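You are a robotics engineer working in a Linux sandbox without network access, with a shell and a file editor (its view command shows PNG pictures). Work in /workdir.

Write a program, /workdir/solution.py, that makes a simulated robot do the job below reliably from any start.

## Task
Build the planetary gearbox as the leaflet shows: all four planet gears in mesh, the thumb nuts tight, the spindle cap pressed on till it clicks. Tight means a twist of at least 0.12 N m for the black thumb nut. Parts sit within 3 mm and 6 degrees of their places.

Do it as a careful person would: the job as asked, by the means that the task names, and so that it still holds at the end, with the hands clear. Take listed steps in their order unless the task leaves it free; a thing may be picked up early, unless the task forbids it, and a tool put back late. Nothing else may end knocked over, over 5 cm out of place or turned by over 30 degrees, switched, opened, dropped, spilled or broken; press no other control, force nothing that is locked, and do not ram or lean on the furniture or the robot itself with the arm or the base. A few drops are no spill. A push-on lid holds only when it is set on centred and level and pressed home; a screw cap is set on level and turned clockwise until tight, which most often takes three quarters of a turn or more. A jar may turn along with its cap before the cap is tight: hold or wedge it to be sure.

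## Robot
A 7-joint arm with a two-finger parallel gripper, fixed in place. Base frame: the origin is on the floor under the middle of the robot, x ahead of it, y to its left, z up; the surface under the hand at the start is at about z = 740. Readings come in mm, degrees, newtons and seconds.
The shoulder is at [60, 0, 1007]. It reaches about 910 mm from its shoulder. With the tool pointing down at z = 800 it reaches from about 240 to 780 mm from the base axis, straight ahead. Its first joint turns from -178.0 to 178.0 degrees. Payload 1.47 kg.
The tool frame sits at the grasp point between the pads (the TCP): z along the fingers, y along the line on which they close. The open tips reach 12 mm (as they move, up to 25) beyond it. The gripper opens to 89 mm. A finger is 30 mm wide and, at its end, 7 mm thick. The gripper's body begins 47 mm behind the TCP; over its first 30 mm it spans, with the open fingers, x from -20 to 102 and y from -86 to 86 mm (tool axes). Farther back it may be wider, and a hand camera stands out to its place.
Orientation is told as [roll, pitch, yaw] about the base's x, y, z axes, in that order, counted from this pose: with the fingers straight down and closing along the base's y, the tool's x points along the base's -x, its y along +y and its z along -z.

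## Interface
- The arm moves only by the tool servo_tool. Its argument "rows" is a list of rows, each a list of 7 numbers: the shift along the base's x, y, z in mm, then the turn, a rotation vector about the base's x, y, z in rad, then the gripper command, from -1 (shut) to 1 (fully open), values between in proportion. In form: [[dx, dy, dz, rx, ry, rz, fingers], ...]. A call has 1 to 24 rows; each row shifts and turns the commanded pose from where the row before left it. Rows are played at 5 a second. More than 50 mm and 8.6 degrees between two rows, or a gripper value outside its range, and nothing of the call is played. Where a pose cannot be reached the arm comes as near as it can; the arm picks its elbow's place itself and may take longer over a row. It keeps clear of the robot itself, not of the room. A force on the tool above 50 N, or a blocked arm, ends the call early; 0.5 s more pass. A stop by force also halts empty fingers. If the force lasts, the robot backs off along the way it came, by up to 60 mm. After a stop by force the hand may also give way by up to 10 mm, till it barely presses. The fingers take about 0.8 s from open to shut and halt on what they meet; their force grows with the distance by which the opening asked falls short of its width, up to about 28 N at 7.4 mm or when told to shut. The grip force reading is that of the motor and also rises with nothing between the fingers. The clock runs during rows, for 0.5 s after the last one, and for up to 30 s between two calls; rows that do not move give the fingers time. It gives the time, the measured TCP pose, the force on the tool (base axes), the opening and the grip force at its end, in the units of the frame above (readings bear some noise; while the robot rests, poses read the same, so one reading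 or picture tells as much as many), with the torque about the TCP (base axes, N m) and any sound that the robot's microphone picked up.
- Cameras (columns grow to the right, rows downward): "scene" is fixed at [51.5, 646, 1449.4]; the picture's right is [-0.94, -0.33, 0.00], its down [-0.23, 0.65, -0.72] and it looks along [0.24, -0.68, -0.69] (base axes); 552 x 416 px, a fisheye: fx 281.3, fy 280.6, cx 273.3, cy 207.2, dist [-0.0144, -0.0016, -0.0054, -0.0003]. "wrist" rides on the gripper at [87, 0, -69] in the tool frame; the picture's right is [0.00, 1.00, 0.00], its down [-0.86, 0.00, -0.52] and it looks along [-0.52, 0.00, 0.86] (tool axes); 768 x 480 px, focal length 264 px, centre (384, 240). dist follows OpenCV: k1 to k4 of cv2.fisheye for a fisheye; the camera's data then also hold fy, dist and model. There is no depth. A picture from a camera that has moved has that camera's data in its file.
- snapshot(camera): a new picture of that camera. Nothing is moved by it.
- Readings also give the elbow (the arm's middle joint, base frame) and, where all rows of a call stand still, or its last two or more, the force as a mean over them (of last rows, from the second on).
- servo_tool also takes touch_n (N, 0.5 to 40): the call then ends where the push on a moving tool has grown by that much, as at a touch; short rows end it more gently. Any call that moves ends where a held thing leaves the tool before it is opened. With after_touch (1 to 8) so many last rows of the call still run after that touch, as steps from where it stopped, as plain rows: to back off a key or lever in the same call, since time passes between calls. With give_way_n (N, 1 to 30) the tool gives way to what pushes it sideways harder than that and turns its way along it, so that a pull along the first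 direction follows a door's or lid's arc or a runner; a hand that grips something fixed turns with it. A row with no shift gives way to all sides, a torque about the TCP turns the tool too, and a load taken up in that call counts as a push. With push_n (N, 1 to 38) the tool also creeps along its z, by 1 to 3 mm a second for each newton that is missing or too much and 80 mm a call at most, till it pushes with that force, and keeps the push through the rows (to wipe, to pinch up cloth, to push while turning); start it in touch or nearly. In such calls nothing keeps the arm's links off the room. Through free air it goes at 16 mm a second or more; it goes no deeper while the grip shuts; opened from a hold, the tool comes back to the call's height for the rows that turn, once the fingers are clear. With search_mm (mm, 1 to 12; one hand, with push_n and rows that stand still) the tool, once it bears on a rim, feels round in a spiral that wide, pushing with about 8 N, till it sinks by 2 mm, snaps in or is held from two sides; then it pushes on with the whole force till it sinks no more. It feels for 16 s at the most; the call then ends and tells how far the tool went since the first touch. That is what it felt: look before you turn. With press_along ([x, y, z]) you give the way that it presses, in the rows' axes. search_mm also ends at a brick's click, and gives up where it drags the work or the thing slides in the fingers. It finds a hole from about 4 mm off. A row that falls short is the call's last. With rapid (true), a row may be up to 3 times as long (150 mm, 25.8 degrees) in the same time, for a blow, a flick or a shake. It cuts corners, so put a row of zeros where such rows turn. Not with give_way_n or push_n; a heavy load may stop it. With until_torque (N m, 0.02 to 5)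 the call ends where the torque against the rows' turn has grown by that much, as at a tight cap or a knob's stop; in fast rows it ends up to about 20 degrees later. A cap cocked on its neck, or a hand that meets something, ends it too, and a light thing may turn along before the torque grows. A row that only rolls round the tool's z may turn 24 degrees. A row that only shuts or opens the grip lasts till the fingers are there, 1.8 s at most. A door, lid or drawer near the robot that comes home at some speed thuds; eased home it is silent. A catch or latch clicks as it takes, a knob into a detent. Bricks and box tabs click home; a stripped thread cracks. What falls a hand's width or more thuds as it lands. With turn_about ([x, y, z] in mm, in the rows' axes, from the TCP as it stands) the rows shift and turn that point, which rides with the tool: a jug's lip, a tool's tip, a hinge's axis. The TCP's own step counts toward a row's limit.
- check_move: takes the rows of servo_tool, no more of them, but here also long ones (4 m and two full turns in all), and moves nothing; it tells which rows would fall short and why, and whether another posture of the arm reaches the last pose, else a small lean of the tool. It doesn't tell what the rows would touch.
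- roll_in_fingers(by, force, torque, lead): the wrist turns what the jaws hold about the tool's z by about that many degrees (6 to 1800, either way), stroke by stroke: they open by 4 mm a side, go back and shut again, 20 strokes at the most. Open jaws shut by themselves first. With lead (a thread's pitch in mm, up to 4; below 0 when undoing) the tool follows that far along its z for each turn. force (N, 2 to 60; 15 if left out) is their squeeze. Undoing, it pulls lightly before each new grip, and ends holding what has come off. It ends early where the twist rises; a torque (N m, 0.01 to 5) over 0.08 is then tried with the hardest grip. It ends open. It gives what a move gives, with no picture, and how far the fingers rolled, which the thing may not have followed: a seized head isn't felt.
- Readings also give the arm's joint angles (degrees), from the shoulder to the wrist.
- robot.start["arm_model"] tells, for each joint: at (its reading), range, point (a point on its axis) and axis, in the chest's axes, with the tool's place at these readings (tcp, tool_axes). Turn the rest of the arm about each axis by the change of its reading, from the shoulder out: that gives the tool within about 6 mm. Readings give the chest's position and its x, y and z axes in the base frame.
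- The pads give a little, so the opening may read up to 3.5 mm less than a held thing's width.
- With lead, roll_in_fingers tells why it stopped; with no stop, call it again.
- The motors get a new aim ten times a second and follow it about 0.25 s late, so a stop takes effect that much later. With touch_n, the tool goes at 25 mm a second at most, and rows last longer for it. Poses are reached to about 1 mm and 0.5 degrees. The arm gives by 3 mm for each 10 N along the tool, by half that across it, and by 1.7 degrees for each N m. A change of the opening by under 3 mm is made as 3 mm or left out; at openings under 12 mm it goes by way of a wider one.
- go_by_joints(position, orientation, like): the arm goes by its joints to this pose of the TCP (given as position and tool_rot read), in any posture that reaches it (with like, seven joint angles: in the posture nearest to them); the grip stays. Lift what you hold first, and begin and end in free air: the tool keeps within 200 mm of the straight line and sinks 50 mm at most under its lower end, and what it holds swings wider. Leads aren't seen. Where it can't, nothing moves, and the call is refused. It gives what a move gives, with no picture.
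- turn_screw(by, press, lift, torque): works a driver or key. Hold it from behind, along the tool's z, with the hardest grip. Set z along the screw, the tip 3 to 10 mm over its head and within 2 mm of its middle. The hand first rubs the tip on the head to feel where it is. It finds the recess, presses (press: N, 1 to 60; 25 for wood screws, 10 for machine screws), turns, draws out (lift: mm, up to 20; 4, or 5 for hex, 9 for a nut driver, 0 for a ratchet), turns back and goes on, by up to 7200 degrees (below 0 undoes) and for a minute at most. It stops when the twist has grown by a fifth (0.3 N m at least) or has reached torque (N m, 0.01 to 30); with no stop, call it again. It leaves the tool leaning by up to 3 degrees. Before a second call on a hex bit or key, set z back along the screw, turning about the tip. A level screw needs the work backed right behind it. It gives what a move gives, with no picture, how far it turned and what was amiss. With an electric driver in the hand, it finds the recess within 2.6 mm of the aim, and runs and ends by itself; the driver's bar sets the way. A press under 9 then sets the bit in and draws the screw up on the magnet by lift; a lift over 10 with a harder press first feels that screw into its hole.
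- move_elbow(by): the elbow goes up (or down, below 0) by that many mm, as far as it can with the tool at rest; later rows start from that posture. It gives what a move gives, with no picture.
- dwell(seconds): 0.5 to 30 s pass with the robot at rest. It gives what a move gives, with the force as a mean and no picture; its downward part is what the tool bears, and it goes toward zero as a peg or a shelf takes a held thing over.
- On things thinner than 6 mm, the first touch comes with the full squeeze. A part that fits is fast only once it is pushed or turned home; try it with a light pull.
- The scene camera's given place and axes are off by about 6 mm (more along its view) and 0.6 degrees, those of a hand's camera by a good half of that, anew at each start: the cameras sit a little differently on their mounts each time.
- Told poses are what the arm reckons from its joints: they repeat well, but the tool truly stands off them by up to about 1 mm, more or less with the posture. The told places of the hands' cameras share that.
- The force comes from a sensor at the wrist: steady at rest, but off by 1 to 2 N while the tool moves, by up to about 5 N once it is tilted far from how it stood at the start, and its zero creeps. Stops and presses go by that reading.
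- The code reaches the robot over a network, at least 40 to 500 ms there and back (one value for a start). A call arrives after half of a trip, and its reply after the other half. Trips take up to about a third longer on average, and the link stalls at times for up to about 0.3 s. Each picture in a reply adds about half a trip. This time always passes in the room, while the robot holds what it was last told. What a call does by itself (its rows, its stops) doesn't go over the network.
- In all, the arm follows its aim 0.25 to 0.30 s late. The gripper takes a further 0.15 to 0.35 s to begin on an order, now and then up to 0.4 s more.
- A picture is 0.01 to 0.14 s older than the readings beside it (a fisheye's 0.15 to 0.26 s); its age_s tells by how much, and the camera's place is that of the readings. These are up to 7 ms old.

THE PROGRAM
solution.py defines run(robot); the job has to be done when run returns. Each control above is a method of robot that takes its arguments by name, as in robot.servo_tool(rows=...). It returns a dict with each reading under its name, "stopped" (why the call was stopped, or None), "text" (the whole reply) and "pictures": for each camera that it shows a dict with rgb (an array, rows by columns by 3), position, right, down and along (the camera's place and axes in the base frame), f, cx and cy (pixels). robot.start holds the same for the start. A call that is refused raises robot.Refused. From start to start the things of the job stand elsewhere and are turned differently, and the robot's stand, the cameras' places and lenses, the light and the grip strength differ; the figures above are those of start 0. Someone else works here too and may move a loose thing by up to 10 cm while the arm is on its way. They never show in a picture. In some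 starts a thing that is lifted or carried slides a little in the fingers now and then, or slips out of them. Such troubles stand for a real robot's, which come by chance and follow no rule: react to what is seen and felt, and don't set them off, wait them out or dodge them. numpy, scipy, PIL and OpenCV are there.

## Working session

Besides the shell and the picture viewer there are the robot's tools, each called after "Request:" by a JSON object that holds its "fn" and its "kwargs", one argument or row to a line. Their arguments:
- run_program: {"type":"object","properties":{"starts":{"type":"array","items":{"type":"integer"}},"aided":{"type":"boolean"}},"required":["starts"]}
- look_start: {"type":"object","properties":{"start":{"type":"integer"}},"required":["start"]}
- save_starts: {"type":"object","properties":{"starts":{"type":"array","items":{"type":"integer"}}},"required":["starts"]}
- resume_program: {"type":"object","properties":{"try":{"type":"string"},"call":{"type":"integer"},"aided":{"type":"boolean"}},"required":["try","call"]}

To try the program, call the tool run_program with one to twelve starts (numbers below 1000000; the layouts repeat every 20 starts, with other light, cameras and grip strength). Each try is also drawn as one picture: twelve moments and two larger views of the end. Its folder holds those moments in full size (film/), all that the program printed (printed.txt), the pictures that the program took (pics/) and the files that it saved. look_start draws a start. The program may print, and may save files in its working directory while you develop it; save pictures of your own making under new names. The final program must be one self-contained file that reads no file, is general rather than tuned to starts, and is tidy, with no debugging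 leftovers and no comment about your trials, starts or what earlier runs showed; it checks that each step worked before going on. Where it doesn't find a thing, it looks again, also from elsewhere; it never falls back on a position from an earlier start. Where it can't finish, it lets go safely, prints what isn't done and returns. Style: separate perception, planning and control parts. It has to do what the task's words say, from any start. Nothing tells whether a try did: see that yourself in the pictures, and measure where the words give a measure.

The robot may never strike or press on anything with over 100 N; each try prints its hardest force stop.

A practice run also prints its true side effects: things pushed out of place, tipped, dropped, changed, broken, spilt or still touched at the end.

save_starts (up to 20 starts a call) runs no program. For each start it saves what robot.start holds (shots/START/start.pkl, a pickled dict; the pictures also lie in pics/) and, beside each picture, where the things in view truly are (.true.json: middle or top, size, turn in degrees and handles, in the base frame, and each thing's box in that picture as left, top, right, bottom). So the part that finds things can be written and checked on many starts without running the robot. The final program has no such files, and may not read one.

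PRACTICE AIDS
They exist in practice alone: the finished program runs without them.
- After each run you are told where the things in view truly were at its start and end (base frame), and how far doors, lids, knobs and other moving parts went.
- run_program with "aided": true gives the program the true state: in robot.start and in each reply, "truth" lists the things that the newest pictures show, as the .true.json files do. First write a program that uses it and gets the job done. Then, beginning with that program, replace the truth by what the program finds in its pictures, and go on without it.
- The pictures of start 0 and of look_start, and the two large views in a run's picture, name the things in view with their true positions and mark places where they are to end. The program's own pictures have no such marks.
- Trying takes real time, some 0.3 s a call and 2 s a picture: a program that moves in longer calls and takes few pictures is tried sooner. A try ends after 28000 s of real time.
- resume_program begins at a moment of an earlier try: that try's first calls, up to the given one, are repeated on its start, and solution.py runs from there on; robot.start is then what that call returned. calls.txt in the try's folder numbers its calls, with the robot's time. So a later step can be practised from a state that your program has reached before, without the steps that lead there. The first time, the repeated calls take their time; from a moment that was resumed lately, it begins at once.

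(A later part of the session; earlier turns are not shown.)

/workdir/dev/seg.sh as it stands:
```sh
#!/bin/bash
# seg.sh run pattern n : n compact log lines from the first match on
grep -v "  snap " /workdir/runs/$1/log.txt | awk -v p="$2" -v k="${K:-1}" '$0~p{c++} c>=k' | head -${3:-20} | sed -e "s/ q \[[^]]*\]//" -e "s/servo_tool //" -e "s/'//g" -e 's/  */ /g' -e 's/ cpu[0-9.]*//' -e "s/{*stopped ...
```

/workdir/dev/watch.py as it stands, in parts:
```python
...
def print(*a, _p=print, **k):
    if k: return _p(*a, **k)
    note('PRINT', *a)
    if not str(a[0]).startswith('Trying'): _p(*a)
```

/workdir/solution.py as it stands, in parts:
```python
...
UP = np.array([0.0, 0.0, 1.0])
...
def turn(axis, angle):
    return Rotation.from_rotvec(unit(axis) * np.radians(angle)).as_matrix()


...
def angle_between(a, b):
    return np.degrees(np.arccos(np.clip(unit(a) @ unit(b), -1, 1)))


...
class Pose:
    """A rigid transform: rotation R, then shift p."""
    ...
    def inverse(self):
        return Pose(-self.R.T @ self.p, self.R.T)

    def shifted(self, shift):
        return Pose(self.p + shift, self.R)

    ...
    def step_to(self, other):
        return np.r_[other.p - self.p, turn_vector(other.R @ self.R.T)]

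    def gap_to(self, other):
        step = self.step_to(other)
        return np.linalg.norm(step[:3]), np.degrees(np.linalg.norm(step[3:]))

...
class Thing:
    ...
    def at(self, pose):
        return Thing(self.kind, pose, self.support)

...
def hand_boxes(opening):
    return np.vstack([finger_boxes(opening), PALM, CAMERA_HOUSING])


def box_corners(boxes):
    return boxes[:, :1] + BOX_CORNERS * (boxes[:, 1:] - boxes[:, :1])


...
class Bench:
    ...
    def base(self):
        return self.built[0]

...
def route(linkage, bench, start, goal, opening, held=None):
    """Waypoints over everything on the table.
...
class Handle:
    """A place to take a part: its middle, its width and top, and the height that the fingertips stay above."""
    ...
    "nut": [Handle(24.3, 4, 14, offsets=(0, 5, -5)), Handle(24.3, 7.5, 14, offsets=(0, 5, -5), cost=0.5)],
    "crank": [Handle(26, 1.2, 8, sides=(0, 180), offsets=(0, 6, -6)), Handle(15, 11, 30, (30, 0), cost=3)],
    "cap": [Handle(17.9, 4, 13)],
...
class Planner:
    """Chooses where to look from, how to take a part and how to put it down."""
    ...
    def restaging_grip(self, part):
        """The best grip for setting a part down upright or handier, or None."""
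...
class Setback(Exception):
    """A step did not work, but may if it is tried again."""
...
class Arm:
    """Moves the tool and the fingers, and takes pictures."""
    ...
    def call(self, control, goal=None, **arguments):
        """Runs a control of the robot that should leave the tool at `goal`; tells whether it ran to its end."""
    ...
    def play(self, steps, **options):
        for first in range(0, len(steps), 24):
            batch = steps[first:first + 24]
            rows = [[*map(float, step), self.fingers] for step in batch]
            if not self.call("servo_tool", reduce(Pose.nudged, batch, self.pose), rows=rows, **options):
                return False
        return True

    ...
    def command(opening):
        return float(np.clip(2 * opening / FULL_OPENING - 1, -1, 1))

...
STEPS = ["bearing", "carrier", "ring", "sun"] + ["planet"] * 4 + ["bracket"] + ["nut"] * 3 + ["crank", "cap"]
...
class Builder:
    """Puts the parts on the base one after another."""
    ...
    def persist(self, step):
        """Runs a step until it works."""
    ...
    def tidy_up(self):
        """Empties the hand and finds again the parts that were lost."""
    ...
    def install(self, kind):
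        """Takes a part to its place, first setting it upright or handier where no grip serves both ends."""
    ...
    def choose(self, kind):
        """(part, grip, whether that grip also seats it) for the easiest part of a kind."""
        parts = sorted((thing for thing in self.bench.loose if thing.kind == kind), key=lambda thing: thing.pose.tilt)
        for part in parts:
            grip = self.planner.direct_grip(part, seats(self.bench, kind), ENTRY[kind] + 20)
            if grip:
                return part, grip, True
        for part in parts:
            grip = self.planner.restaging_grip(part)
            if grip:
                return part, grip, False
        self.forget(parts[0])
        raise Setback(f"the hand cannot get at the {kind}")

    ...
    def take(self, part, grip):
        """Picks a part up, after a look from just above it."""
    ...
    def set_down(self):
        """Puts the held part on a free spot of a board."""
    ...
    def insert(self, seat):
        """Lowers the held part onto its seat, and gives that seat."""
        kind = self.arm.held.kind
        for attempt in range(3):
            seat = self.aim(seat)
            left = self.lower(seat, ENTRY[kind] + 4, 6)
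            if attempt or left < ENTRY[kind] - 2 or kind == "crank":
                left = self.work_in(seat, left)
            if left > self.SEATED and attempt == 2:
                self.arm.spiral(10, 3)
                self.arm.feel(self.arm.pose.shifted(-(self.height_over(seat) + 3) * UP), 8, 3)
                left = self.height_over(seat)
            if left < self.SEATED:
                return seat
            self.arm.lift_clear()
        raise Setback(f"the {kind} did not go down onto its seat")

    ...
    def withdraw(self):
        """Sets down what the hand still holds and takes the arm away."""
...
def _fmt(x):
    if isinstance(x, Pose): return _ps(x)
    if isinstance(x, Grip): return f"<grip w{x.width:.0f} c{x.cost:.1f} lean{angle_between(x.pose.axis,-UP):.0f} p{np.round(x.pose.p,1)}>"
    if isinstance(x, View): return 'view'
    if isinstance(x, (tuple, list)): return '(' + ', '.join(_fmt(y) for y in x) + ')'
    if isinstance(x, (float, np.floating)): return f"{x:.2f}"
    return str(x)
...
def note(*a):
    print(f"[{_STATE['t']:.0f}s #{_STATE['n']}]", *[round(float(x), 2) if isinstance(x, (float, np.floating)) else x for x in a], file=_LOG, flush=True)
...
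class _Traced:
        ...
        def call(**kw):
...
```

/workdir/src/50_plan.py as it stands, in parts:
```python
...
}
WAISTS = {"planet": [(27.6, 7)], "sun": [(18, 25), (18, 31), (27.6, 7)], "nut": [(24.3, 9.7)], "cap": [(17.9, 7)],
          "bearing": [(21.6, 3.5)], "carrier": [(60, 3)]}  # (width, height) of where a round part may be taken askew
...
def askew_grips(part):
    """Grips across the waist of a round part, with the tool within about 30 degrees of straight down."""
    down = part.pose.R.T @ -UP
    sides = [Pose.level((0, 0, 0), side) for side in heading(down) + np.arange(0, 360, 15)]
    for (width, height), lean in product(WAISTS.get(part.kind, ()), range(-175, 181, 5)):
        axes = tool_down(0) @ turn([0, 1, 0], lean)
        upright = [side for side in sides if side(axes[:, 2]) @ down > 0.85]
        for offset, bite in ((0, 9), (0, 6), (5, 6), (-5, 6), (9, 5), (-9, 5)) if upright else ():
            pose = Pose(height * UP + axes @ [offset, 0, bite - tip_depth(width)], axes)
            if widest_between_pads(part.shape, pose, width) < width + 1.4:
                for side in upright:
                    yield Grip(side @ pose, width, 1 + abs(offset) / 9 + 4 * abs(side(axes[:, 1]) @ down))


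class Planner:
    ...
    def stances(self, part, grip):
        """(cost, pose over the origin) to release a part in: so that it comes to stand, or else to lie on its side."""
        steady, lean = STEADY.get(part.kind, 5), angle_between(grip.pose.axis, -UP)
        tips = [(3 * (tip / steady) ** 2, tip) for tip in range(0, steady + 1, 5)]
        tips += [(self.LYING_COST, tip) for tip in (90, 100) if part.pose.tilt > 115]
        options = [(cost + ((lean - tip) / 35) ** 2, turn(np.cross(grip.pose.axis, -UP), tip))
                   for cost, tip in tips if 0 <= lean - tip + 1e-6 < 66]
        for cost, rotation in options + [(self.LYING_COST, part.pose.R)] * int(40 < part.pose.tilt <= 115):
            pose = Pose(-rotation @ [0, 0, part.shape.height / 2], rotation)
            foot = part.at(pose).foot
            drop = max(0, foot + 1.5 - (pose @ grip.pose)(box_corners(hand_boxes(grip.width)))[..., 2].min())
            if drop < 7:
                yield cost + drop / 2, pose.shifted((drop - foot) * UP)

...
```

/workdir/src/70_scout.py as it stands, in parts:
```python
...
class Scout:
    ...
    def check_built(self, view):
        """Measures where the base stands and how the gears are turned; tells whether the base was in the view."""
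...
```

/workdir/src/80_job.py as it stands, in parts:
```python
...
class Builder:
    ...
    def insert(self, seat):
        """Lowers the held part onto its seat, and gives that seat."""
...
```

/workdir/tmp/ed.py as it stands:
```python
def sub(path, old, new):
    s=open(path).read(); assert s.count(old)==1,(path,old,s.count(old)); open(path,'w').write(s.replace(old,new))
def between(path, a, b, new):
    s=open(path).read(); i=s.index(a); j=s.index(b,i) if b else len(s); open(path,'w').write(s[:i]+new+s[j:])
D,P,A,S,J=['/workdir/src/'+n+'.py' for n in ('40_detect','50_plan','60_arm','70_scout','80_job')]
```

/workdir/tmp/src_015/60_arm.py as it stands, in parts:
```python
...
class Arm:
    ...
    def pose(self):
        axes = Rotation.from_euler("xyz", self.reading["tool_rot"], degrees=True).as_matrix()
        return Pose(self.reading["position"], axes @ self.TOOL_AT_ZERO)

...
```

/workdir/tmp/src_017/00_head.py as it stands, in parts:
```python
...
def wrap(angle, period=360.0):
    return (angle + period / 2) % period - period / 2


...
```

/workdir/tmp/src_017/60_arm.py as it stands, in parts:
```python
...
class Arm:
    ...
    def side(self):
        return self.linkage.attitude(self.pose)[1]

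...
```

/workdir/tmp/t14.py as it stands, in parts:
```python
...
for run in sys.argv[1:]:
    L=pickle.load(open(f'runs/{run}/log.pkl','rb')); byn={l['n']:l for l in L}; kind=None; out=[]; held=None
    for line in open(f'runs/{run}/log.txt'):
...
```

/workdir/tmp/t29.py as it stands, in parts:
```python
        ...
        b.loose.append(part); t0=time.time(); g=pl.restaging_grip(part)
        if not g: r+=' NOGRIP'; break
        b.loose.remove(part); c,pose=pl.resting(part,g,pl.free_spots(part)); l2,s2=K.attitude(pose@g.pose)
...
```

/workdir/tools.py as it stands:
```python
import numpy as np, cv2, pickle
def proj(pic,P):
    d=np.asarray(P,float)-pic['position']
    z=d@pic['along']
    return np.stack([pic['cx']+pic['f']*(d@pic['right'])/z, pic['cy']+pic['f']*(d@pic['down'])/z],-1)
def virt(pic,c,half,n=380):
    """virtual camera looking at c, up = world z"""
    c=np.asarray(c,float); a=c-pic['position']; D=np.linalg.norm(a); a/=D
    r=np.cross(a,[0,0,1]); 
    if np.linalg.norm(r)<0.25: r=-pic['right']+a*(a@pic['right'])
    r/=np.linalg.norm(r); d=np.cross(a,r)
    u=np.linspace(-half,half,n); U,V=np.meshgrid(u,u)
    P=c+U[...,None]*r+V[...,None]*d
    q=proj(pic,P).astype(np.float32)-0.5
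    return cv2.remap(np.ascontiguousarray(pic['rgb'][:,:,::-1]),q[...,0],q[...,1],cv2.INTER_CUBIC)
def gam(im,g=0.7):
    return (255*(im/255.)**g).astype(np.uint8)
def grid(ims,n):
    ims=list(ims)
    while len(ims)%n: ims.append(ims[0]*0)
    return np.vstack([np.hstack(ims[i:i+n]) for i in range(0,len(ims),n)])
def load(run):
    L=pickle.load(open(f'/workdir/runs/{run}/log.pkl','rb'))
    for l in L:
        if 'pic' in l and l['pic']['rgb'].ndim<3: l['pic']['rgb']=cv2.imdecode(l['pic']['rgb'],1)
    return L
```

```bash
cd /workdir; python - <<'E'
import sys; sys.path.insert(0,'tmp')
from ed import *
sub(P,'"nut": [(24.3, 9.7)], "cap": [(17.9, 7)],','"nut": [(24.3, 9.7), (24.3, 6)], "cap": [(17.9, 7)],')
sub(P,'((0, 9), (0, 6), (5, 6), (-5, 6), (9, 5), (-9, 5))','((0, 9), (0, 6), (5, 6), (-5, 6), (9, 5), (-9, 5), (0, 3))')
sub(P,'1 + abs(offset) / 9 + 4 * abs(side(axes[:, 1]) @ down))','1 + abs(offset) / 9 + 4 * abs(side(axes[:, 1]) @ down) + 4 * (bite < 5))')
E
sed -i "s/if not g: r+=' NOGRIP'; break/if not g: r+=f' NOGRIP s{s} d{K.distance(part.middle):.0f} z{part.foot:.0f} ax{wrap(heading(part.pose.axis)-K.bearing(part.middle)):.0f} near{min(np.linalg.norm(t.skin-part.middle,axis=1).min() for t in b.things if t is not part):.0f} rim{min(abs(outside(x,part.middle)) for x in b.boards):.0f}'; break/" tmp/t29.py; (python tmp/t29.py 1 > tmp/o1 & python tmp/t29.py 2 > tmp/o2; wait; cat tmp/o1 tmp/o2)
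```

```text
cap 90  >t20/d0/l65(2s) | >t20/d0/l65(1s) | >t90/d0/l15(2s) >t20/d0/l65(1s)
cap 180  >t100/d7/l65(1s) >t20/d0/l65(1s) | >t100/d7/l65(1s) >t20/d0/l65(1s) | >t100/d7/l65(1s) >t20/d0/l65(1s)
nut 90  >t15/d0/l65(2s) | >t15/d0/l65(3s) | >t10/d0/l65(2s)
nut 48  >t5/d0/l35(2s) | >t0/d0/l0(3s) | >t10/d0/l10(3s)
nut 180  >t100/d3/l60(2s) >t10/d0/l65(2s) | >t100/d3/l65(2s) >t10/d0/l65(2s) | >t100/d3/l60(2s) >t10/d0/l65(2s)
planet 90  >t40/d0/l30(1s) | >t40/d0/l30(2s) | >t40/d0/l30(1s)
planet 128  >t40/d3/l60(1s) | >t40/d3/l60(1s) | >t40/d3/l60(1s)
planet 180  >t100/d2/l50(2s) >t40/d0/l30(1s) | >t100/d2/l50(2s) >t40/d0/l30(1s) | >t100/d2/l50(2s) >t40/d0/l30(1s)
sun 103  >t25/d5/l65(2s) | >t25/d5/l65(2s) | >t20/d0/l65(2s)
sun 180  >t100/d0/l50(1s) >t15/d0/l50(2s) | >t100/d0/l50(1s) >t15/d0/l50(2s) | >t100/d0/l50(2s) >t15/d0/l55(2s)
bearing 90  >t40/d0/l45(1s) | >t40/d0/l45(2s) | >t40/d0/l45(1s)
cap 90  >t25/d3/l40(1s) | >t20/d0/l65(1s) | >t25/d5/l50(1s)
cap 180  >t100/d7/l65(1s) >t20/d0/l65(1s) | >t100/d7/l65(1s) >t20/d0/l65(1s) | >t100/d7/l65(1s) >t20/d0/l65(1s)
nut 90  >t10/d0/l65(2s) | >t10/d0/l65(2s) | >t15/d5/l65(1s)
nut 48  >t0/d0/l0(1s) | >t0/d0/l0(1s) | >t5/d0/l35(4s)
nut 180  >t100/d3/l65(3s) >t10/d0/l65(2s) | >t100/d3/l65(3s) >t10/d0/l65(2s) | >t100/d3/l60(2s) >t10/d0/l65(2s)
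planet 90  >t40/d0/l30(1s) | >t40/d0/l30(1s) | >t40/d0/l30(1s)
planet 128  >t40/d3/l60(1s) | >t40/d2/l65(1s) | >t40/d3/l60(1s)
planet 180  >t100/d2/l50(2s) >t40/d0/l30(1s) | >t100/d2/l50(2s) >t40/d0/l30(1s) | >t100/d2/l50(2s) >t40/d0/l30(1s)
sun 103  >t25/d0/l50(1s) | >t25/d0/l50(3s) | >t20/d0/l65(2s)
sun 180  >t100/d2/l50(1s) >t15/d0/l55(2s) | >t100/d0/l50(1s) >t15/d0/l50(2s) | >t100/d0/l50(1s) >t15/d0/l55(2s)
bearing 90  >t40/d0/l40(2s) | >t40/d0/l40(1s) | >t40/d6/l40(2s)
```

```bash
cd /workdir; sed -i 's/            if drop < 7:/            if drop < 8:/' src/50_plan.py; for s in 92 94; do echo "--- $s"; W=230 dev/seg.sh 017_start$s "== choose .crank" 34; done; cat tmp/t18.py
```

```text
--- 92
[1051s #668] == choose (crank) -> (<crank p[ 475.38 -170.02 748.93] yaw92.6 tilt0.3 s0.74>,<grip w15 c3.0 lean0 p[30. 0. 36.1]>,True)
[1058s #669] {n: 24,d: [53.0,-107.6,-10.8]} -> [465.1,-122.7,853.9] [0.1,-0.2,139.3] F [0.7,-0.2,-0.8] T [0.04,0.09,-0.01] w 23.7 0.1 
[1059s #670] {n: 5,d: [8.8,-17.9,-9.1]} -> [473.9,-141.1,845.7] [0.1,-0.2,122.6] F [0.52,-0.04,-0.61] T [-0.01,0.04,-0.01] w 23.7 0.0 
[1059s #671] == seen crank [ 0. -0.3 -0.2] [ 0. -0.1 -0.2] s0.67
[1061s #672] {n: 3,d: [0.4,0.6,-36.0]} -> [474.6,-140.2,809.7] [0.1,-0.1,122.2] F [0.4,-0.1,-0.5] T [0.03,0.04,0.0] w 23.7 0.1 
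[1063s #673] {touch_n: 5,n: 7,d: [-0.1,0.1,-25.0]} -> [474.8,-139.6,784.0] [0.1,-0.1,122.2] F [0.5,0.0,-0.7] T [0.02,0.06,-0.01] w 23.7 0.1 
[1064s #674] {n: 2,d: [0.0,0.0,0.0]} -> [474.8,-139.6,784.1] [0.1,-0.1,122.2] F [0.52,0.07,-0.62] T [0.02,0.05,-0.01] w 14.7 22.0 
[1066s #675] {n: 5,d: [0.0,0.0,68.1]} -> [474.5,-140.2,852.5] [0.1,-0.1,122.2] F [0.7,0.2,-0.6] T [-0.04,0.08,-0.01] w 14.7 22.4 
[1066s #676] == check_held -> True p[26.2 15.1 36. ] axis[0.5 0.2] yaw-149.6 s0.64
[1072s #677] {n: 23,d: [-28.0,127.2,11.4]} -> [446.0,-13.3,864.6] [0.1,0.6,-82.2] F [0.39,0.18,-0.93] T [-0.01,0.06,0.0] w 14.7 21.9 
[1072s #678] == check_held -> True p[26.2 15.2 36.1] axis[0.3 0.1] yaw-149.4 s0.65
[1072s #678] == check_built -> True [(base,[456.7,15.1],-116.2,0.73),(carrier,[456.6,16.2],3.1,0.61),(sun,[456.5,15.9],4.1,0.72)]
[1073s #679] {n: 4,d: [-0.6,-0.1,-19.5]} -> [445.2,-13.1,844.6] [0.1,0.6,-81.5] F [0.32,0.22,-0.74] T [-0.02,0.03,0.0] w 14.7 21.9 
[1075s #680] {touch_n: 6,n: 7,d: [0.0,0.0,-16.0]} -> [445.5,-13.4,839.0] [0.3,0.6,-81.4] F [0.5,-0.1,-0.4] T [0.03,0.07,-0.01] w 14.7 21.7 TOUCH r5
[1075s #680] == lower -> 6.28
[1076s #681] {n: 3,d: [0.0,0.2,1.7]} -> [446.0,-13.0,841.2] [0.2,0.1,-81.4] F [0.5,0.37,-0.68] T [-0.04,0.09,0.0] w 14.7 21.6 
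[1078s #682] {touch_n: 13,n: 7,d: [0.0,0.0,-11.8]} -> [446.0,-14.2,836.9] [0.5,0.3,-81.4] F [-0.1,0.1,0.1] T [-0.02,0.03,0.0] w 14.7 21.7 TOUCH r7
[1078s #682] == lower -> 4.10
[1079s #683] {n: 3,d: [-0.5,1.0,1.6]} -> [445.7,-13.0,838.1] [0.0,0.4,-81.4] F [0.3,0.09,-0.7] T [-0.02,0.01,0.0] w 14.7 22.0 
[1081s #684] {touch_n: 13,n: 6,d: [0.0,0.0,-9.6]} -> [446.7,-13.3,836.8] [0.3,0.8,-81.3] F [-0.2,-0.3,0.1] T [0.02,0.0,0.0] w 14.7 22.1 TOUCH r6
[1081s #684] == lower -> 4.18
[1082s #685] {n: 3,d: [1.3,-0.8,1.8]} -> [448.1,-13.9,838.9] [0.2,0.4,-76.5] F [0.09,0.28,-0.76] T [-0.04,0.0,0.0] w 14.7 21.9 
[1084s #686] {touch_n: 8,n: 6,d: [0.0,0.0,-9.7]} -> [448.4,-14.1,836.9] [0.4,0.6,-76.5] F [0.0,0.1,-0.4] T [-0.03,0.03,0.0] w 14.7 22.2 TOUCH r5
[1084s #686] == lower -> 4.21
[1085s #687] {n: 4,d: [-5.3,2.0,1.7]} -> [443.1,-12.3,838.5] [-0.1,0.1,-86.4] F [0.34,0.11,-0.71] T [0.0,0.08,0.0] w 14.7 21.7 
[1087s #688] {touch_n: 8,n: 6,d: [0.0,0.0,-9.7]} -> [443.1,-12.5,837.2] [0.0,0.3,-86.3] F [0.5,-0.4,0.0] T [0.06,0.12,0.01] w 14.7 21.6 TOUCH r5
[1087s #688] == lower -> 4.26
[1088s #689] {n: 3,d: [3.2,-0.7,1.5]} -> [445.8,-12.5,838.6] [0.0,0.1,-81.6] F [0.23,0.12,-0.86] T [-0.01,0.04,0.0] w 14.7 22.1 
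[1090s #690] {touch_n: 8,n: 6,d: [0.0,0.0,-9.8]} -> [446.1,-13.0,837.1] [0.0,0.1,-81.6] F [-0.1,-0.2,0.5] T [0.03,0.05,0.0] w 14.7 22.3 TOUCH r4
[1090s #690] == lower -> 4.07
[1091s #691] {n: 3,d: [-1.4,-0.2,1.4]} -> [444.9,-12.7,838.6] [0.1,0.1,-81.6] F [0.3,-0.21,-0.68] T [0.01,0.05,-0.01] w 14.7 22.2 
[1092s #692] {touch_n: 8,n: 6,d: [0.0,0.0,-9.6]} -> [445.1,-12.9,837.4] [0.2,0.3,-81.5] F [0.0,-0.2,-0.1] T [0.04,0.02,0.0] w 14.7 22.1 TOUCH r4
[1092s #692] == lower -> 4.52
[1094s #693] {n: 3,d: [0.8,0.4,1.5]} -> [445.4,-11.7,838.2] [-0.2,0.4,-81.5] F [0.17,-0.18,-0.76] T [0.03,0.0,-0.01] w 14.7 21.5 
--- 94
[813s #454] == choose (crank) -> (<crank p[562.73 207.97 749.6 ] yaw-45.2 tilt0.2 s0.78>,<grip w15 c3.3 lean0 p[30. 4. 36.1]>,True)
[817s #455] {n: 12,d: [163.7,-33.9,-19.3]} -> [586.5,189.8,846.3] [0.1,-0.3,-135.4] F [0.65,-0.09,-0.38] T [0.02,0.03,0.02] w 23.7 0.0 
[817s #456] == seen crank [ 0.2 -0.6 -0.1] [ 0. 0.1 -0.1] s0.71
[818s #457] {n: 3,d: [0.6,-0.6,-36.1]} -> [586.5,189.4,809.5] [-0.1,0.1,-135.4] F [0.6,0.4,-0.2] T [-0.05,0.09,0.02] w 23.7 0.0 
[820s #458] {touch_n: 5,n: 6,d: [-0.1,-0.0,-25.0]} -> [586.9,189.6,785.1] [-0.1,0.1,-135.4] F [0.4,0.2,-0.2] T [-0.03,0.06,0.02] w 23.7 0.1 
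[822s #459] {n: 2,d: [0.0,0.0,0.0]} -> [586.8,189.6,785.2] [-0.1,0.1,-135.4] F [0.33,0.1,-0.16] T [-0.04,0.06,0.03] w 14.8 27.6 
[823s #460] {n: 4,d: [0.0,0.0,45.6]} -> [587.1,189.0,831.0] [-0.1,0.1,-135.4] F [0.4,0.0,-0.6] T [0.0,0.07,0.01] w 14.8 27.6 
[823s #461] == check_held -> True p[ -4.4 -30. 35.9] axis[0.3 0. ] yaw90.2 s0.69
[827s #462] {n: 15,d: [-159.5,70.7,33.1]} -> [428.1,260.6,863.3] [-0.4,0.3,-124.7] F [0.35,0.1,-0.42] T [0.02,0.01,0.02] w 14.8 28.3 
[827s #463] == check_held -> True p[ -4.4 -30. 35.9] axis[0.4 0. ] yaw90.2 s0.68
[827s #463] == check_built -> True [(base,[400.4,271.7],-35.2,0.76),(carrier,[400.8,272.4],0.0,0.63),(sun,[400.6,272.3],0.5,0.65)]
[829s #464] {n: 4,d: [-0.7,-2.4,-18.4]} -> [427.7,257.8,845.2] [0.1,0.3,-124.2] F [0.49,0.03,-0.38] T [0.01,0.08,0.01] w 14.8 28.2 
[831s #465] {touch_n: 6,n: 7,d: [-0.0,-0.0,-16.0]} -> [428.4,258.3,840.6] [0.2,0.3,-124.2] F [0.3,-0.1,0.2] T [0.01,0.08,0.01] w 14.8 27.8 TOUCH r5
[831s #465] == lower -> 7.56
[832s #466] {n: 3,d: [-1.0,-0.1,1.4]} -> [426.3,258.0,841.7] [0.2,0.3,-124.2] F [0.39,-0.09,-0.45] T [0.06,0.05,0.01] w 14.8 27.7 
[834s #467] {touch_n: 13,n: 8,d: [0.0,0.0,-13.1]} -> [427.5,257.3,840.4] [0.1,0.4,-124.7] F [0.1,-0.3,1.7] T [-0.03,0.11,0.02] w 15.2 28.1 TOUCH r7
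[834s #467] == lower -> 7.41
[835s #468] {n: 3,d: [1.0,3.3,1.5]} -> [427.6,260.6,841.1] [0.0,0.4,-119.4] F [0.49,0.09,-0.35] T [0.01,0.09,0.02] w 15.2 28.0 
[836s #469] {touch_n: 8,n: 8,d: [0.0,0.0,-12.9]} -> [428.6,261.2,840.7] [0.0,0.4,-119.4] F [0.5,0.0,0.4] T [-0.01,0.08,0.0] w 15.2 27.8 TOUCH r5
[836s #469] == lower -> 7.76
[838s #470] {n: 4,d: [-2.4,-5.3,1.5]} -> [424.8,255.6,841.8] [0.0,0.4,-129.1] F [0.26,0.12,-0.31] T [0.01,0.07,0.01] w 15.2 27.7 
[840s #471] {touch_n: 8,n: 8,d: [-0.0,0.0,-13.3]} -> [425.8,256.5,840.4] [0.0,0.4,-129.1] F [0.4,-0.1,0.4] T [-0.01,0.09,0.02] w 15.2 27.5 TOUCH r5
[840s #471] == lower -> 7.46
[841s #472] {n: 3,d: [2.4,1.7,1.5]} -> [427.7,257.8,841.7] [0.0,0.3,-124.7] F [0.48,0.0,-0.37] T [0.0,0.09,0.0] w 14.8 27.9 
[842s #473] {touch_n: 8,n: 8,d: [0.0,0.0,-13.0]} -> [428.3,258.1,840.1] [0.0,0.4,-124.7] F [0.6,0.2,0.3] T [-0.02,0.1,0.01] w 14.8 27.8 TOUCH r5
[842s #473] == lower -> 7.16
[844s #474] {n: 3,d: [-1.7,0.1,1.5]} -> [426.3,257.8,841.4] [0.0,0.3,-124.7] F [0.4,-0.05,-0.47] T [0.03,0.05,0.01] w 14.8 27.7 
[845s #475] {touch_n: 8,n: 8,d: [0.0,0.0,-12.7]} -> [426.8,258.0,840.6] [0.0,0.3,-124.7] F [0.5,0.1,-0.1] T [-0.02,0.11,0.01] w 14.8 28.4 TOUCH r5
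[845s #475] == lower -> 7.67
[846s #476] {n: 3,d: [1.0,0.9,1.5]} -> [426.8,258.9,841.3] [0.0,0.3,-124.2] F [0.4,0.15,-0.34] T [-0.06,0.11,0.01] w 14.8 28.1 
[848s #477] {touch_n: 8,n: 8,d: [0.0,0.0,-13.2]} -> [427.8,258.8,840.4] [0.0,0.3,-124.2] F [0.5,0.0,0.7] T [-0.03,0.09,0.01] w 14.8 28.4 TOUCH r5
[848s #477] == lower -> 7.47
[849s #478] {n: 3,d: [-0.8,-1.3,1.5]} -> [425.9,257.4,841.5] [0.0,0.4,-124.2] F [0.4,0.27,-0.34] T [-0.03,0.08,0.02] w 14.8 28.0 
[851s #479] {touch_n: 8,n: 8,d: [0.0,0.0,-13.0]} -> [427.0,257.7,840.4] [0.0,0.3,-124.2] F [0.7,-0.3,0.7] T [0.0,0.13,0.02] w 14.8 28.3 TOUCH r5
exec(open('/workdir/dev/lib.py').read())
for d in sorted(glob.glob('runs/015_*')):
    txt=open(d+'/log.txt').read()
    m=re.search(r'#(\d+)\] == choose \(crank',txt)
    if not m: continue
    L=load(d[5:]); n0=int(m[1]); out=[]
    seg=txt[m.start():]; seg=seg[:seg.index('== choose (cap')]
    for mm in re.finditer(r"#(\d+)\] == check_built.*'sun', \[[^\]]*\], (\S+), (\S+)\)",seg):
        l=[l for l in L if l['n']==int(mm[1])][0]; T={t['name']:t for t in l['truth']}
        by=T['gearbox base']['yaw']
        out.append(f"est{mm[2]}(s{mm[3]}) true {wrap(T['sun gear']['yaw']-by,60) if 'sun gear' in T else None} crank {wrap(T['gearbox crank']['yaw']-by):.0f}")
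    print(d[-2:],out,re.findall(r'== lower\s+-> (\S+)',seg),re.findall(r'check_held\s+(.*) cpu',seg)[-1],re.findall(r'seen crank (.*)',seg)[-1])
```

```bash
cd /workdir; for s in 92 94; do echo "--- $s"; awk '/== choose .crank/{c=1} /== choose .cap/{c=0} c' runs/017_start$s/log.txt | grep "check_\|seen\|search_mm\|put_on" | cut -c1-260; done; grep -h "== choose (crank" runs/01[57]_*/log.txt | sed 's/.*<grip/grip/' | cut -c1-30 | sort | uniq -c
cat > tmp/t30.py <<'E'
exec(open('/workdir/dev/lib.py').read())
for d in sorted(glob.glob('runs/01[57]_*')):
    txt=open(d+'/log.txt').read()
    m=re.search(r'#(\d+)\] == choose \(crank',txt)
    if not m: continue
    L=pickle.load(open(d+'/log.pkl','rb')); out=[]
    seg=txt[m.start():]; seg=seg[:seg.index('== choose (cap')]
    for mm in re.finditer(r"#(\d+)\] == check_built.*'sun', \[[^\]]*\], (\S+), (\S+)\)",seg):
        l=[l for l in L if l['n']==int(mm[1])][0]; T={t['name']:t for t in l['truth']}
        by=T['gearbox base']['yaw']
        out.append(f"sun{mm[2]}/{wrap(T['sun gear']['yaw']-by,60) if 'sun gear' in T else 99:.0f} cr{wrap(T['gearbox crank']['yaw']-by):.0f}")
    print(d[-2:],re.search(r'grip (w\d+)',seg)[1],out,[round(float(x)) for x in re.findall(r'== lower\s+-> (\S+)',seg)][:5])
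E
python tmp/t30.py
```

```text
--- 92
[1059s #671] == seen crank [ 0.  -0.3 -0.2] [ 0.  -0.1 -0.2] s0.67
[1066s #676] == check_held  -> True p[26.2 15.1 36. ] axis[0.5 0.2] yaw-149.6 s0.64 cpu0.0
[1072s #678] == check_held  -> True p[26.2 15.2 36.1] axis[0.3 0.1] yaw-149.4 s0.65 cpu0.0
[1072s #678] == check_built  -> True [('base', [456.7, 15.1], -116.2, 0.73), ('carrier', [456.6, 16.2], 3.1, 0.61), ('sun', [456.5, 15.9], 4.1, 0.72)] cpu0.2
[1120s #713] == seen crank [-0.2  1.   2.8] [ 6.2  1.7 -0.8] s0.58
[1122s #715] == seen crank [-0.1  0.8  2.8] [ 6.2  1.7 -0.7] s0.57
[1126s #718] == check_built  -> True [('base', [456.9, 15.2], -116.2, 0.73), ('carrier', [456.9, 16.3], 3.1, 0.61), ('sun', [456.7, 16.0], 4.1, 0.72)] cpu0.1
[1126s #718] == seen crank [ 0.3  0.3 -1.1] [1.3 0.6 2.1] s0.70
[1126s #718] == put_on   TRUTH base [457.0, 15.0, 778.0] y-116 t0; crank [452.0, 3.0, 813.0] y-114 t2 cpu1.0
--- 94
[817s #456] == seen crank [ 0.2 -0.6 -0.1] [ 0.   0.1 -0.1] s0.71
[823s #461] == check_held  -> True p[ -4.4 -30.   35.9] axis[0.3 0. ] yaw90.2 s0.69 cpu0.0
[827s #463] == check_held  -> True p[ -4.4 -30.   35.9] axis[0.4 0. ] yaw90.2 s0.68 cpu0.0
[827s #463] == check_built  -> True [('base', [400.4, 271.7], -35.2, 0.76), ('carrier', [400.8, 272.4], 0.0, 0.63), ('sun', [400.6, 272.3], 0.5, 0.65)] cpu0.1
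[876s #498] == check_held  -> False p[ -5.4 -30.1  35.2] axis[0.7 0.5] yaw88.6 s0.66 cpu0.0
[876s #498] == check_built  -> True [('base', [400.4, 271.5], -35.2, 0.76), ('carrier', [401.0, 272.3], 2.1, 0.7), ('sun', [400.8, 272.1], 1.9, 0.66)] cpu0.1
[878s #500] == check_held  -> True p[ -5.4 -30.2  35.2] axis[0.6 0.6] yaw88.6 s0.66 cpu0.0
[878s #500] == check_built  -> True [('base', [400.2, 271.8], -35.2, 0.76), ('carrier', [400.9, 272.6], 2.6, 0.69), ('sun', [401.0, 272.5], 2.6, 0.63)] cpu0.1
[925s #535] == check_held  -> True p[ -5.8 -30.1  34.9] axis[0.7 0.7] yaw87.9 s0.66 cpu0.0
[925s #535] == check_built  -> True [('base', [400.5, 271.4], -35.2, 0.76), ('carrier', [401.1, 272.3], 2.7, 0.69), ('sun', [401.1, 272.4], 5.7, 0.66)] cpu0.1
[977s #568]    servo_tool {'push_n': 10, 'search_mm': 3, 'press_along': [0, 0, -1], 'n': 3, 'd': [0.0, 0.0, 0.0]} -> [429.3, 262.8, 831.0] [0.7, 0.0, -121.6] F [1.38, -0.71, 6.66] T [-0.02, 0.07, 0.01] w 14.8 27.9 q [18, 9, 18, 131, -5, 40, -19] {'the tool wen
[978s #570] == seen crank [-0.7 -0.8  1.2] [ 0.3 -0.1  2.7] s0.64
[980s #572] == seen crank [-0.8 -0.8  0.6] [-0.1 -0.1  2.7] s0.67
[983s #575] == check_built  -> True [('base', [400.2, 271.8], -35.2, 0.76), ('carrier', [400.8, 272.7], 2.7, 0.69), ('sun', [400.9, 272.8], 5.7, 0.66)] cpu0.1
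[983s #575] == seen crank [ 0.4  1.1 -0.3] [-0.3  1.9  0.5] s0.66
[983s #575] == put_on   TRUTH base [401.0, 273.0, 778.0] y-35 t0; crank [411.0, 266.0, 813.0] y-34 t2 cpu2.2
      8 grip w15 c3.0 lean0 p[30.   0.
      3 grip w15 c3.3 lean0 p[29.   3.
      2 grip w15 c3.3 lean0 p[30.   4.
      1 grip w15 c3.3 lean0 p[31.   3.
      4 grip w26 c0.0 lean0 p[ 0.   0.
45 w26 ['sun-11.0/-10 cr-10', 'sun-11.0/-6 cr0'] [-3]
47 w26 ['sun-0.2/0 cr0', 'sun-0.2/0 cr-2'] [7, 6, -2]
48 w15 ['sun17.6/17 cr16', 'sun17.6/5 cr1'] [-2]
50 w15 ['sun2.9/4 cr6', 'sun2.9/3 cr0'] [-2]
53 w15 ['sun2.1/-1 cr1', 'sun2.1/2 cr2'] [6, 4, -3]
56 w15 ['sun-2.1/0 cr-3', 'sun-2.1/-1 cr0'] [-2]
58 w26 ['sun-10.1/-3 cr-8', 'sun-10.1/-7 cr-4'] [6, 4, 3, -3]
59 w15 ['sun-2.5/-4 cr0', 'sun-2.5/-1 cr-1'] [-2]
80 w15 ['sun-6.6/-4 cr-2', 'sun-6.6/-2 cr0'] [8, 5, -1]
81 w15 ['sun-3.4/1 cr-8', 'sun-3.4/0 cr-1'] [0]
82 w15 ['sun1.5/2 cr2', 'sun1.5/2 cr2'] [7, -1]
83 w15 ['sun3.5/5 cr5', 'sun3.5/0 cr-1'] [7, -2]
86 w15 ['sun1.0/1 cr5', 'sun1.0/1 cr1'] [-1]
92 w15 ['sun4.1/4 cr3', 'sun4.1/2 cr2'] [6, 4, 4, 4, 4]
94 w15 ['sun0.5/1 cr1', 'sun1.9/4 cr2', 'sun2.6/4 cr2', 'sun5.7/6 cr4', 'sun5.7/1 cr1'] [8, 7, 8, 7, 7]
95 w26 ['sun2.9/5 cr6', 'sun2.9/2 cr0'] [8, 0]
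97 w15 ['sun0.5/2 cr1', 'sun0.5/1 cr0'] [7, -1]
```

```bash
cd /workdir; python - <<'E'
import sys; sys.path.insert(0,'tmp')
from ed import *
sub(P,'Handle(15, 11, 30, (30, 0), cost=3)','Handle(15, 11, 30, (30, 0), cost=12)')
sub(J,'if left > self.SEATED and attempt == 2:','if left > self.SEATED and attempt >= (1 if kind == "crank" else 2):')
sub(J,'''        parts = sorted((thing for thing in self.bench.loose if thing.kind == kind), key=lambda thing: thing.pose.tilt)
''','''        parts = sorted((thing for thing in self.bench.loose if thing.kind == kind),
                       key=lambda thing: (thing.pose.tilt > 3, np.linalg.norm(thing.middle - self.bench.base.middle)))
''')
E
cat > dev/exp7.py <<'E'
# ---- dev: practise the recovery: turn one part over at the beginning, and let go of some parts on the way ----
_X = {}
_stances = Planner.stances
def _st(s, part, grip):
    if 'tips' not in _X: yield from _stances(s, part, grip); return
    lean = angle_between(grip.pose.axis, -UP); ax = np.cross(grip.pose.axis, -UP)
    if np.linalg.norm(ax) < 1e-3: return
    for c, tip in _X['tips']:
        if abs(lean - tip) < 66:
            rotation = turn(ax, tip); pose = Pose(-rotation @ [0, 0, part.shape.height / 2], rotation); foot = part.at(pose).foot
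            drop = max(0, foot + 1.5 - (pose @ grip.pose)(box_corners(hand_boxes(grip.width)))[..., 2].min())
            if drop < 9: yield c + ((lean - tip) / 35) ** 2 + drop / 2, pose.shifted((drop - foot) * UP)
Planner.stances = _st
def _overturn(b, kind):
    part = [t for t in b.bench.loose if t.kind == kind][0]
    for rep in range(3):
        if part.pose.tilt > 120: break
        _X['tips'] = [(0, 90), (1, 85), (3, 80)] if part.pose.tilt < 40 else [(0, 180), (1, 170), (2, 160), (3, 150), (4, 140)]
        g = b.planner.restaging_grip(part); note('== OVERTURN', part, _fmt(g))
        if not g: break
        b.take(part, g); b.set_down(); b.tidy_up(); part = b.bench.loose[-1]
    note('== OVERTURNED', part)
_travel = Arm.travel
def _tr(s, goal, opening=None):
    b = _X['b']; step = len(STEPS) - len(b.steps)
    if s.held and step in _X['drops'] and np.linalg.norm((goal.p - s.bench.base.pose.p)[:2]) < 75 and s.pose.gap_to(goal)[0] > 60:
        _X['drops'].remove(step); rng = _X['rng']
        way = route(s.linkage, s.bench, s.pose, goal, s.opening, s.held); steps = []
        for a, c in zip([s.pose, *way], way):
            sh, an = a.gap_to(c); n = int(max(sh / 21, an / 8.4)) + 1
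            if sh > 0.05 or an > 0.02: steps += [a.step_to(c) / n] * n
        k = max(1, len(steps) - int(rng.integers(2, 11)))
        if k > 8: s.play(steps[:k - 8])
        part = steps[max(k - 8, 0):k + 2]; wide = s.command(s.opening + 12)
        s.call('servo_tool', rows=[[*map(float, x), wide if i >= len(part) - 2 else s.fingers] for i, x in enumerate(part)])
        s.fingers = wide; s.play([s.STILL] * 4); p = s.bench.base.pose.inverse()((s.pose @ s.held.pose).p)
        note('== DROP', s.held.kind, f'r{np.linalg.norm(p[:2]):.0f} z{p[2]+740:.0f}'); s.held_width = 200
        raise Setback(f"the {s.held.kind} was let go")
    return _travel(s, goal, opening)
Arm.travel = _tr
def run(robot):
    b = _X['b'] = Builder(robot); rng = _X['rng'] = np.random.default_rng(int(robot.start['pictures']['wrist']['rgb'].sum()))
    _X['drops'] = set(rng.choice(14, 5, replace=False, p=np.array([.5, .5, .5, 1, 1, 1, 1, 1, .7, 1, 1, 1, .7, 1]) / 11.9).tolist())
    try:
        b.persist(b.scout.survey); b.persist(b.scout.find_base); b.persist(b.take_stock)
        try: _overturn(b, str(rng.choice(['cap', 'cap', 'nut', 'nut', 'planet', 'sun'])))
        except (Setback, Defeat) as e: note('== OVERTURN FAILED', e); b.missing = b.missing if isinstance(e, Setback) else []
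        _X.pop('tips', None)
        while b.steps:
            b.planner.failed = []
            try: b.persist(lambda: b.install(b.steps[0]))
            except Defeat as e:
                print('SKIP', b.steps[0], e); b.missing = []
                if b.steps[0] not in ('planet', 'nut', 'cap'): raise
                if b.steps[0] != 'cap' and not any(t.kind == b.steps[0] for t in b.bench.loose): b.steps = [k for k in b.steps if k != b.steps[0]]; continue
            b.steps.pop(0)
    except (Defeat, IndexError) as e: print('DEFEAT', e)
    b.withdraw()
E
python build.py watch exp7 trace && python -c "
import ast;ast.parse(open('/workdir/solution.py').read())"; cat build.py dev/sum.py
```

```text
2188 lines
"""python build.py [dev files...]  -> solution.py"""
import glob,sys
src=''.join(open(f).read() for f in sorted(glob.glob('/workdir/src/*.py')))
for f in sys.argv[1:]: src+='\n\n'+open(f'/workdir/dev/{f}.py').read()
open('/workdir/solution.py','w').write(src); compile(src,'solution.py','exec'); print(len(src.splitlines()),'lines')
import re,sys,glob
for d in sorted(glob.glob(f'/workdir/runs/{sys.argv[1]}_*')):
    out=[]
    for line in open(d+'/log.txt'):
        m=re.match(r'\[(\d+)s #\d+\] (==|!!|>>) (\w+) (.*)',line)
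        if not m: continue
        if m[3]=='choose': out.append('|'+m[4][1:4]+('' if 'True)' in m[4] else '*'))
        if m[3]=='lower': out.append(str(round(float(m[4].split()[1]))))
        if m[3]=='SETBACK': out.append('!'+m[4].split()[2][:4])
        if m[3]=='set_down' : out.append('down')
        t=m[1]
    print(d.split('start')[1],t+'s',' '.join(out).replace(' |','|'))
```

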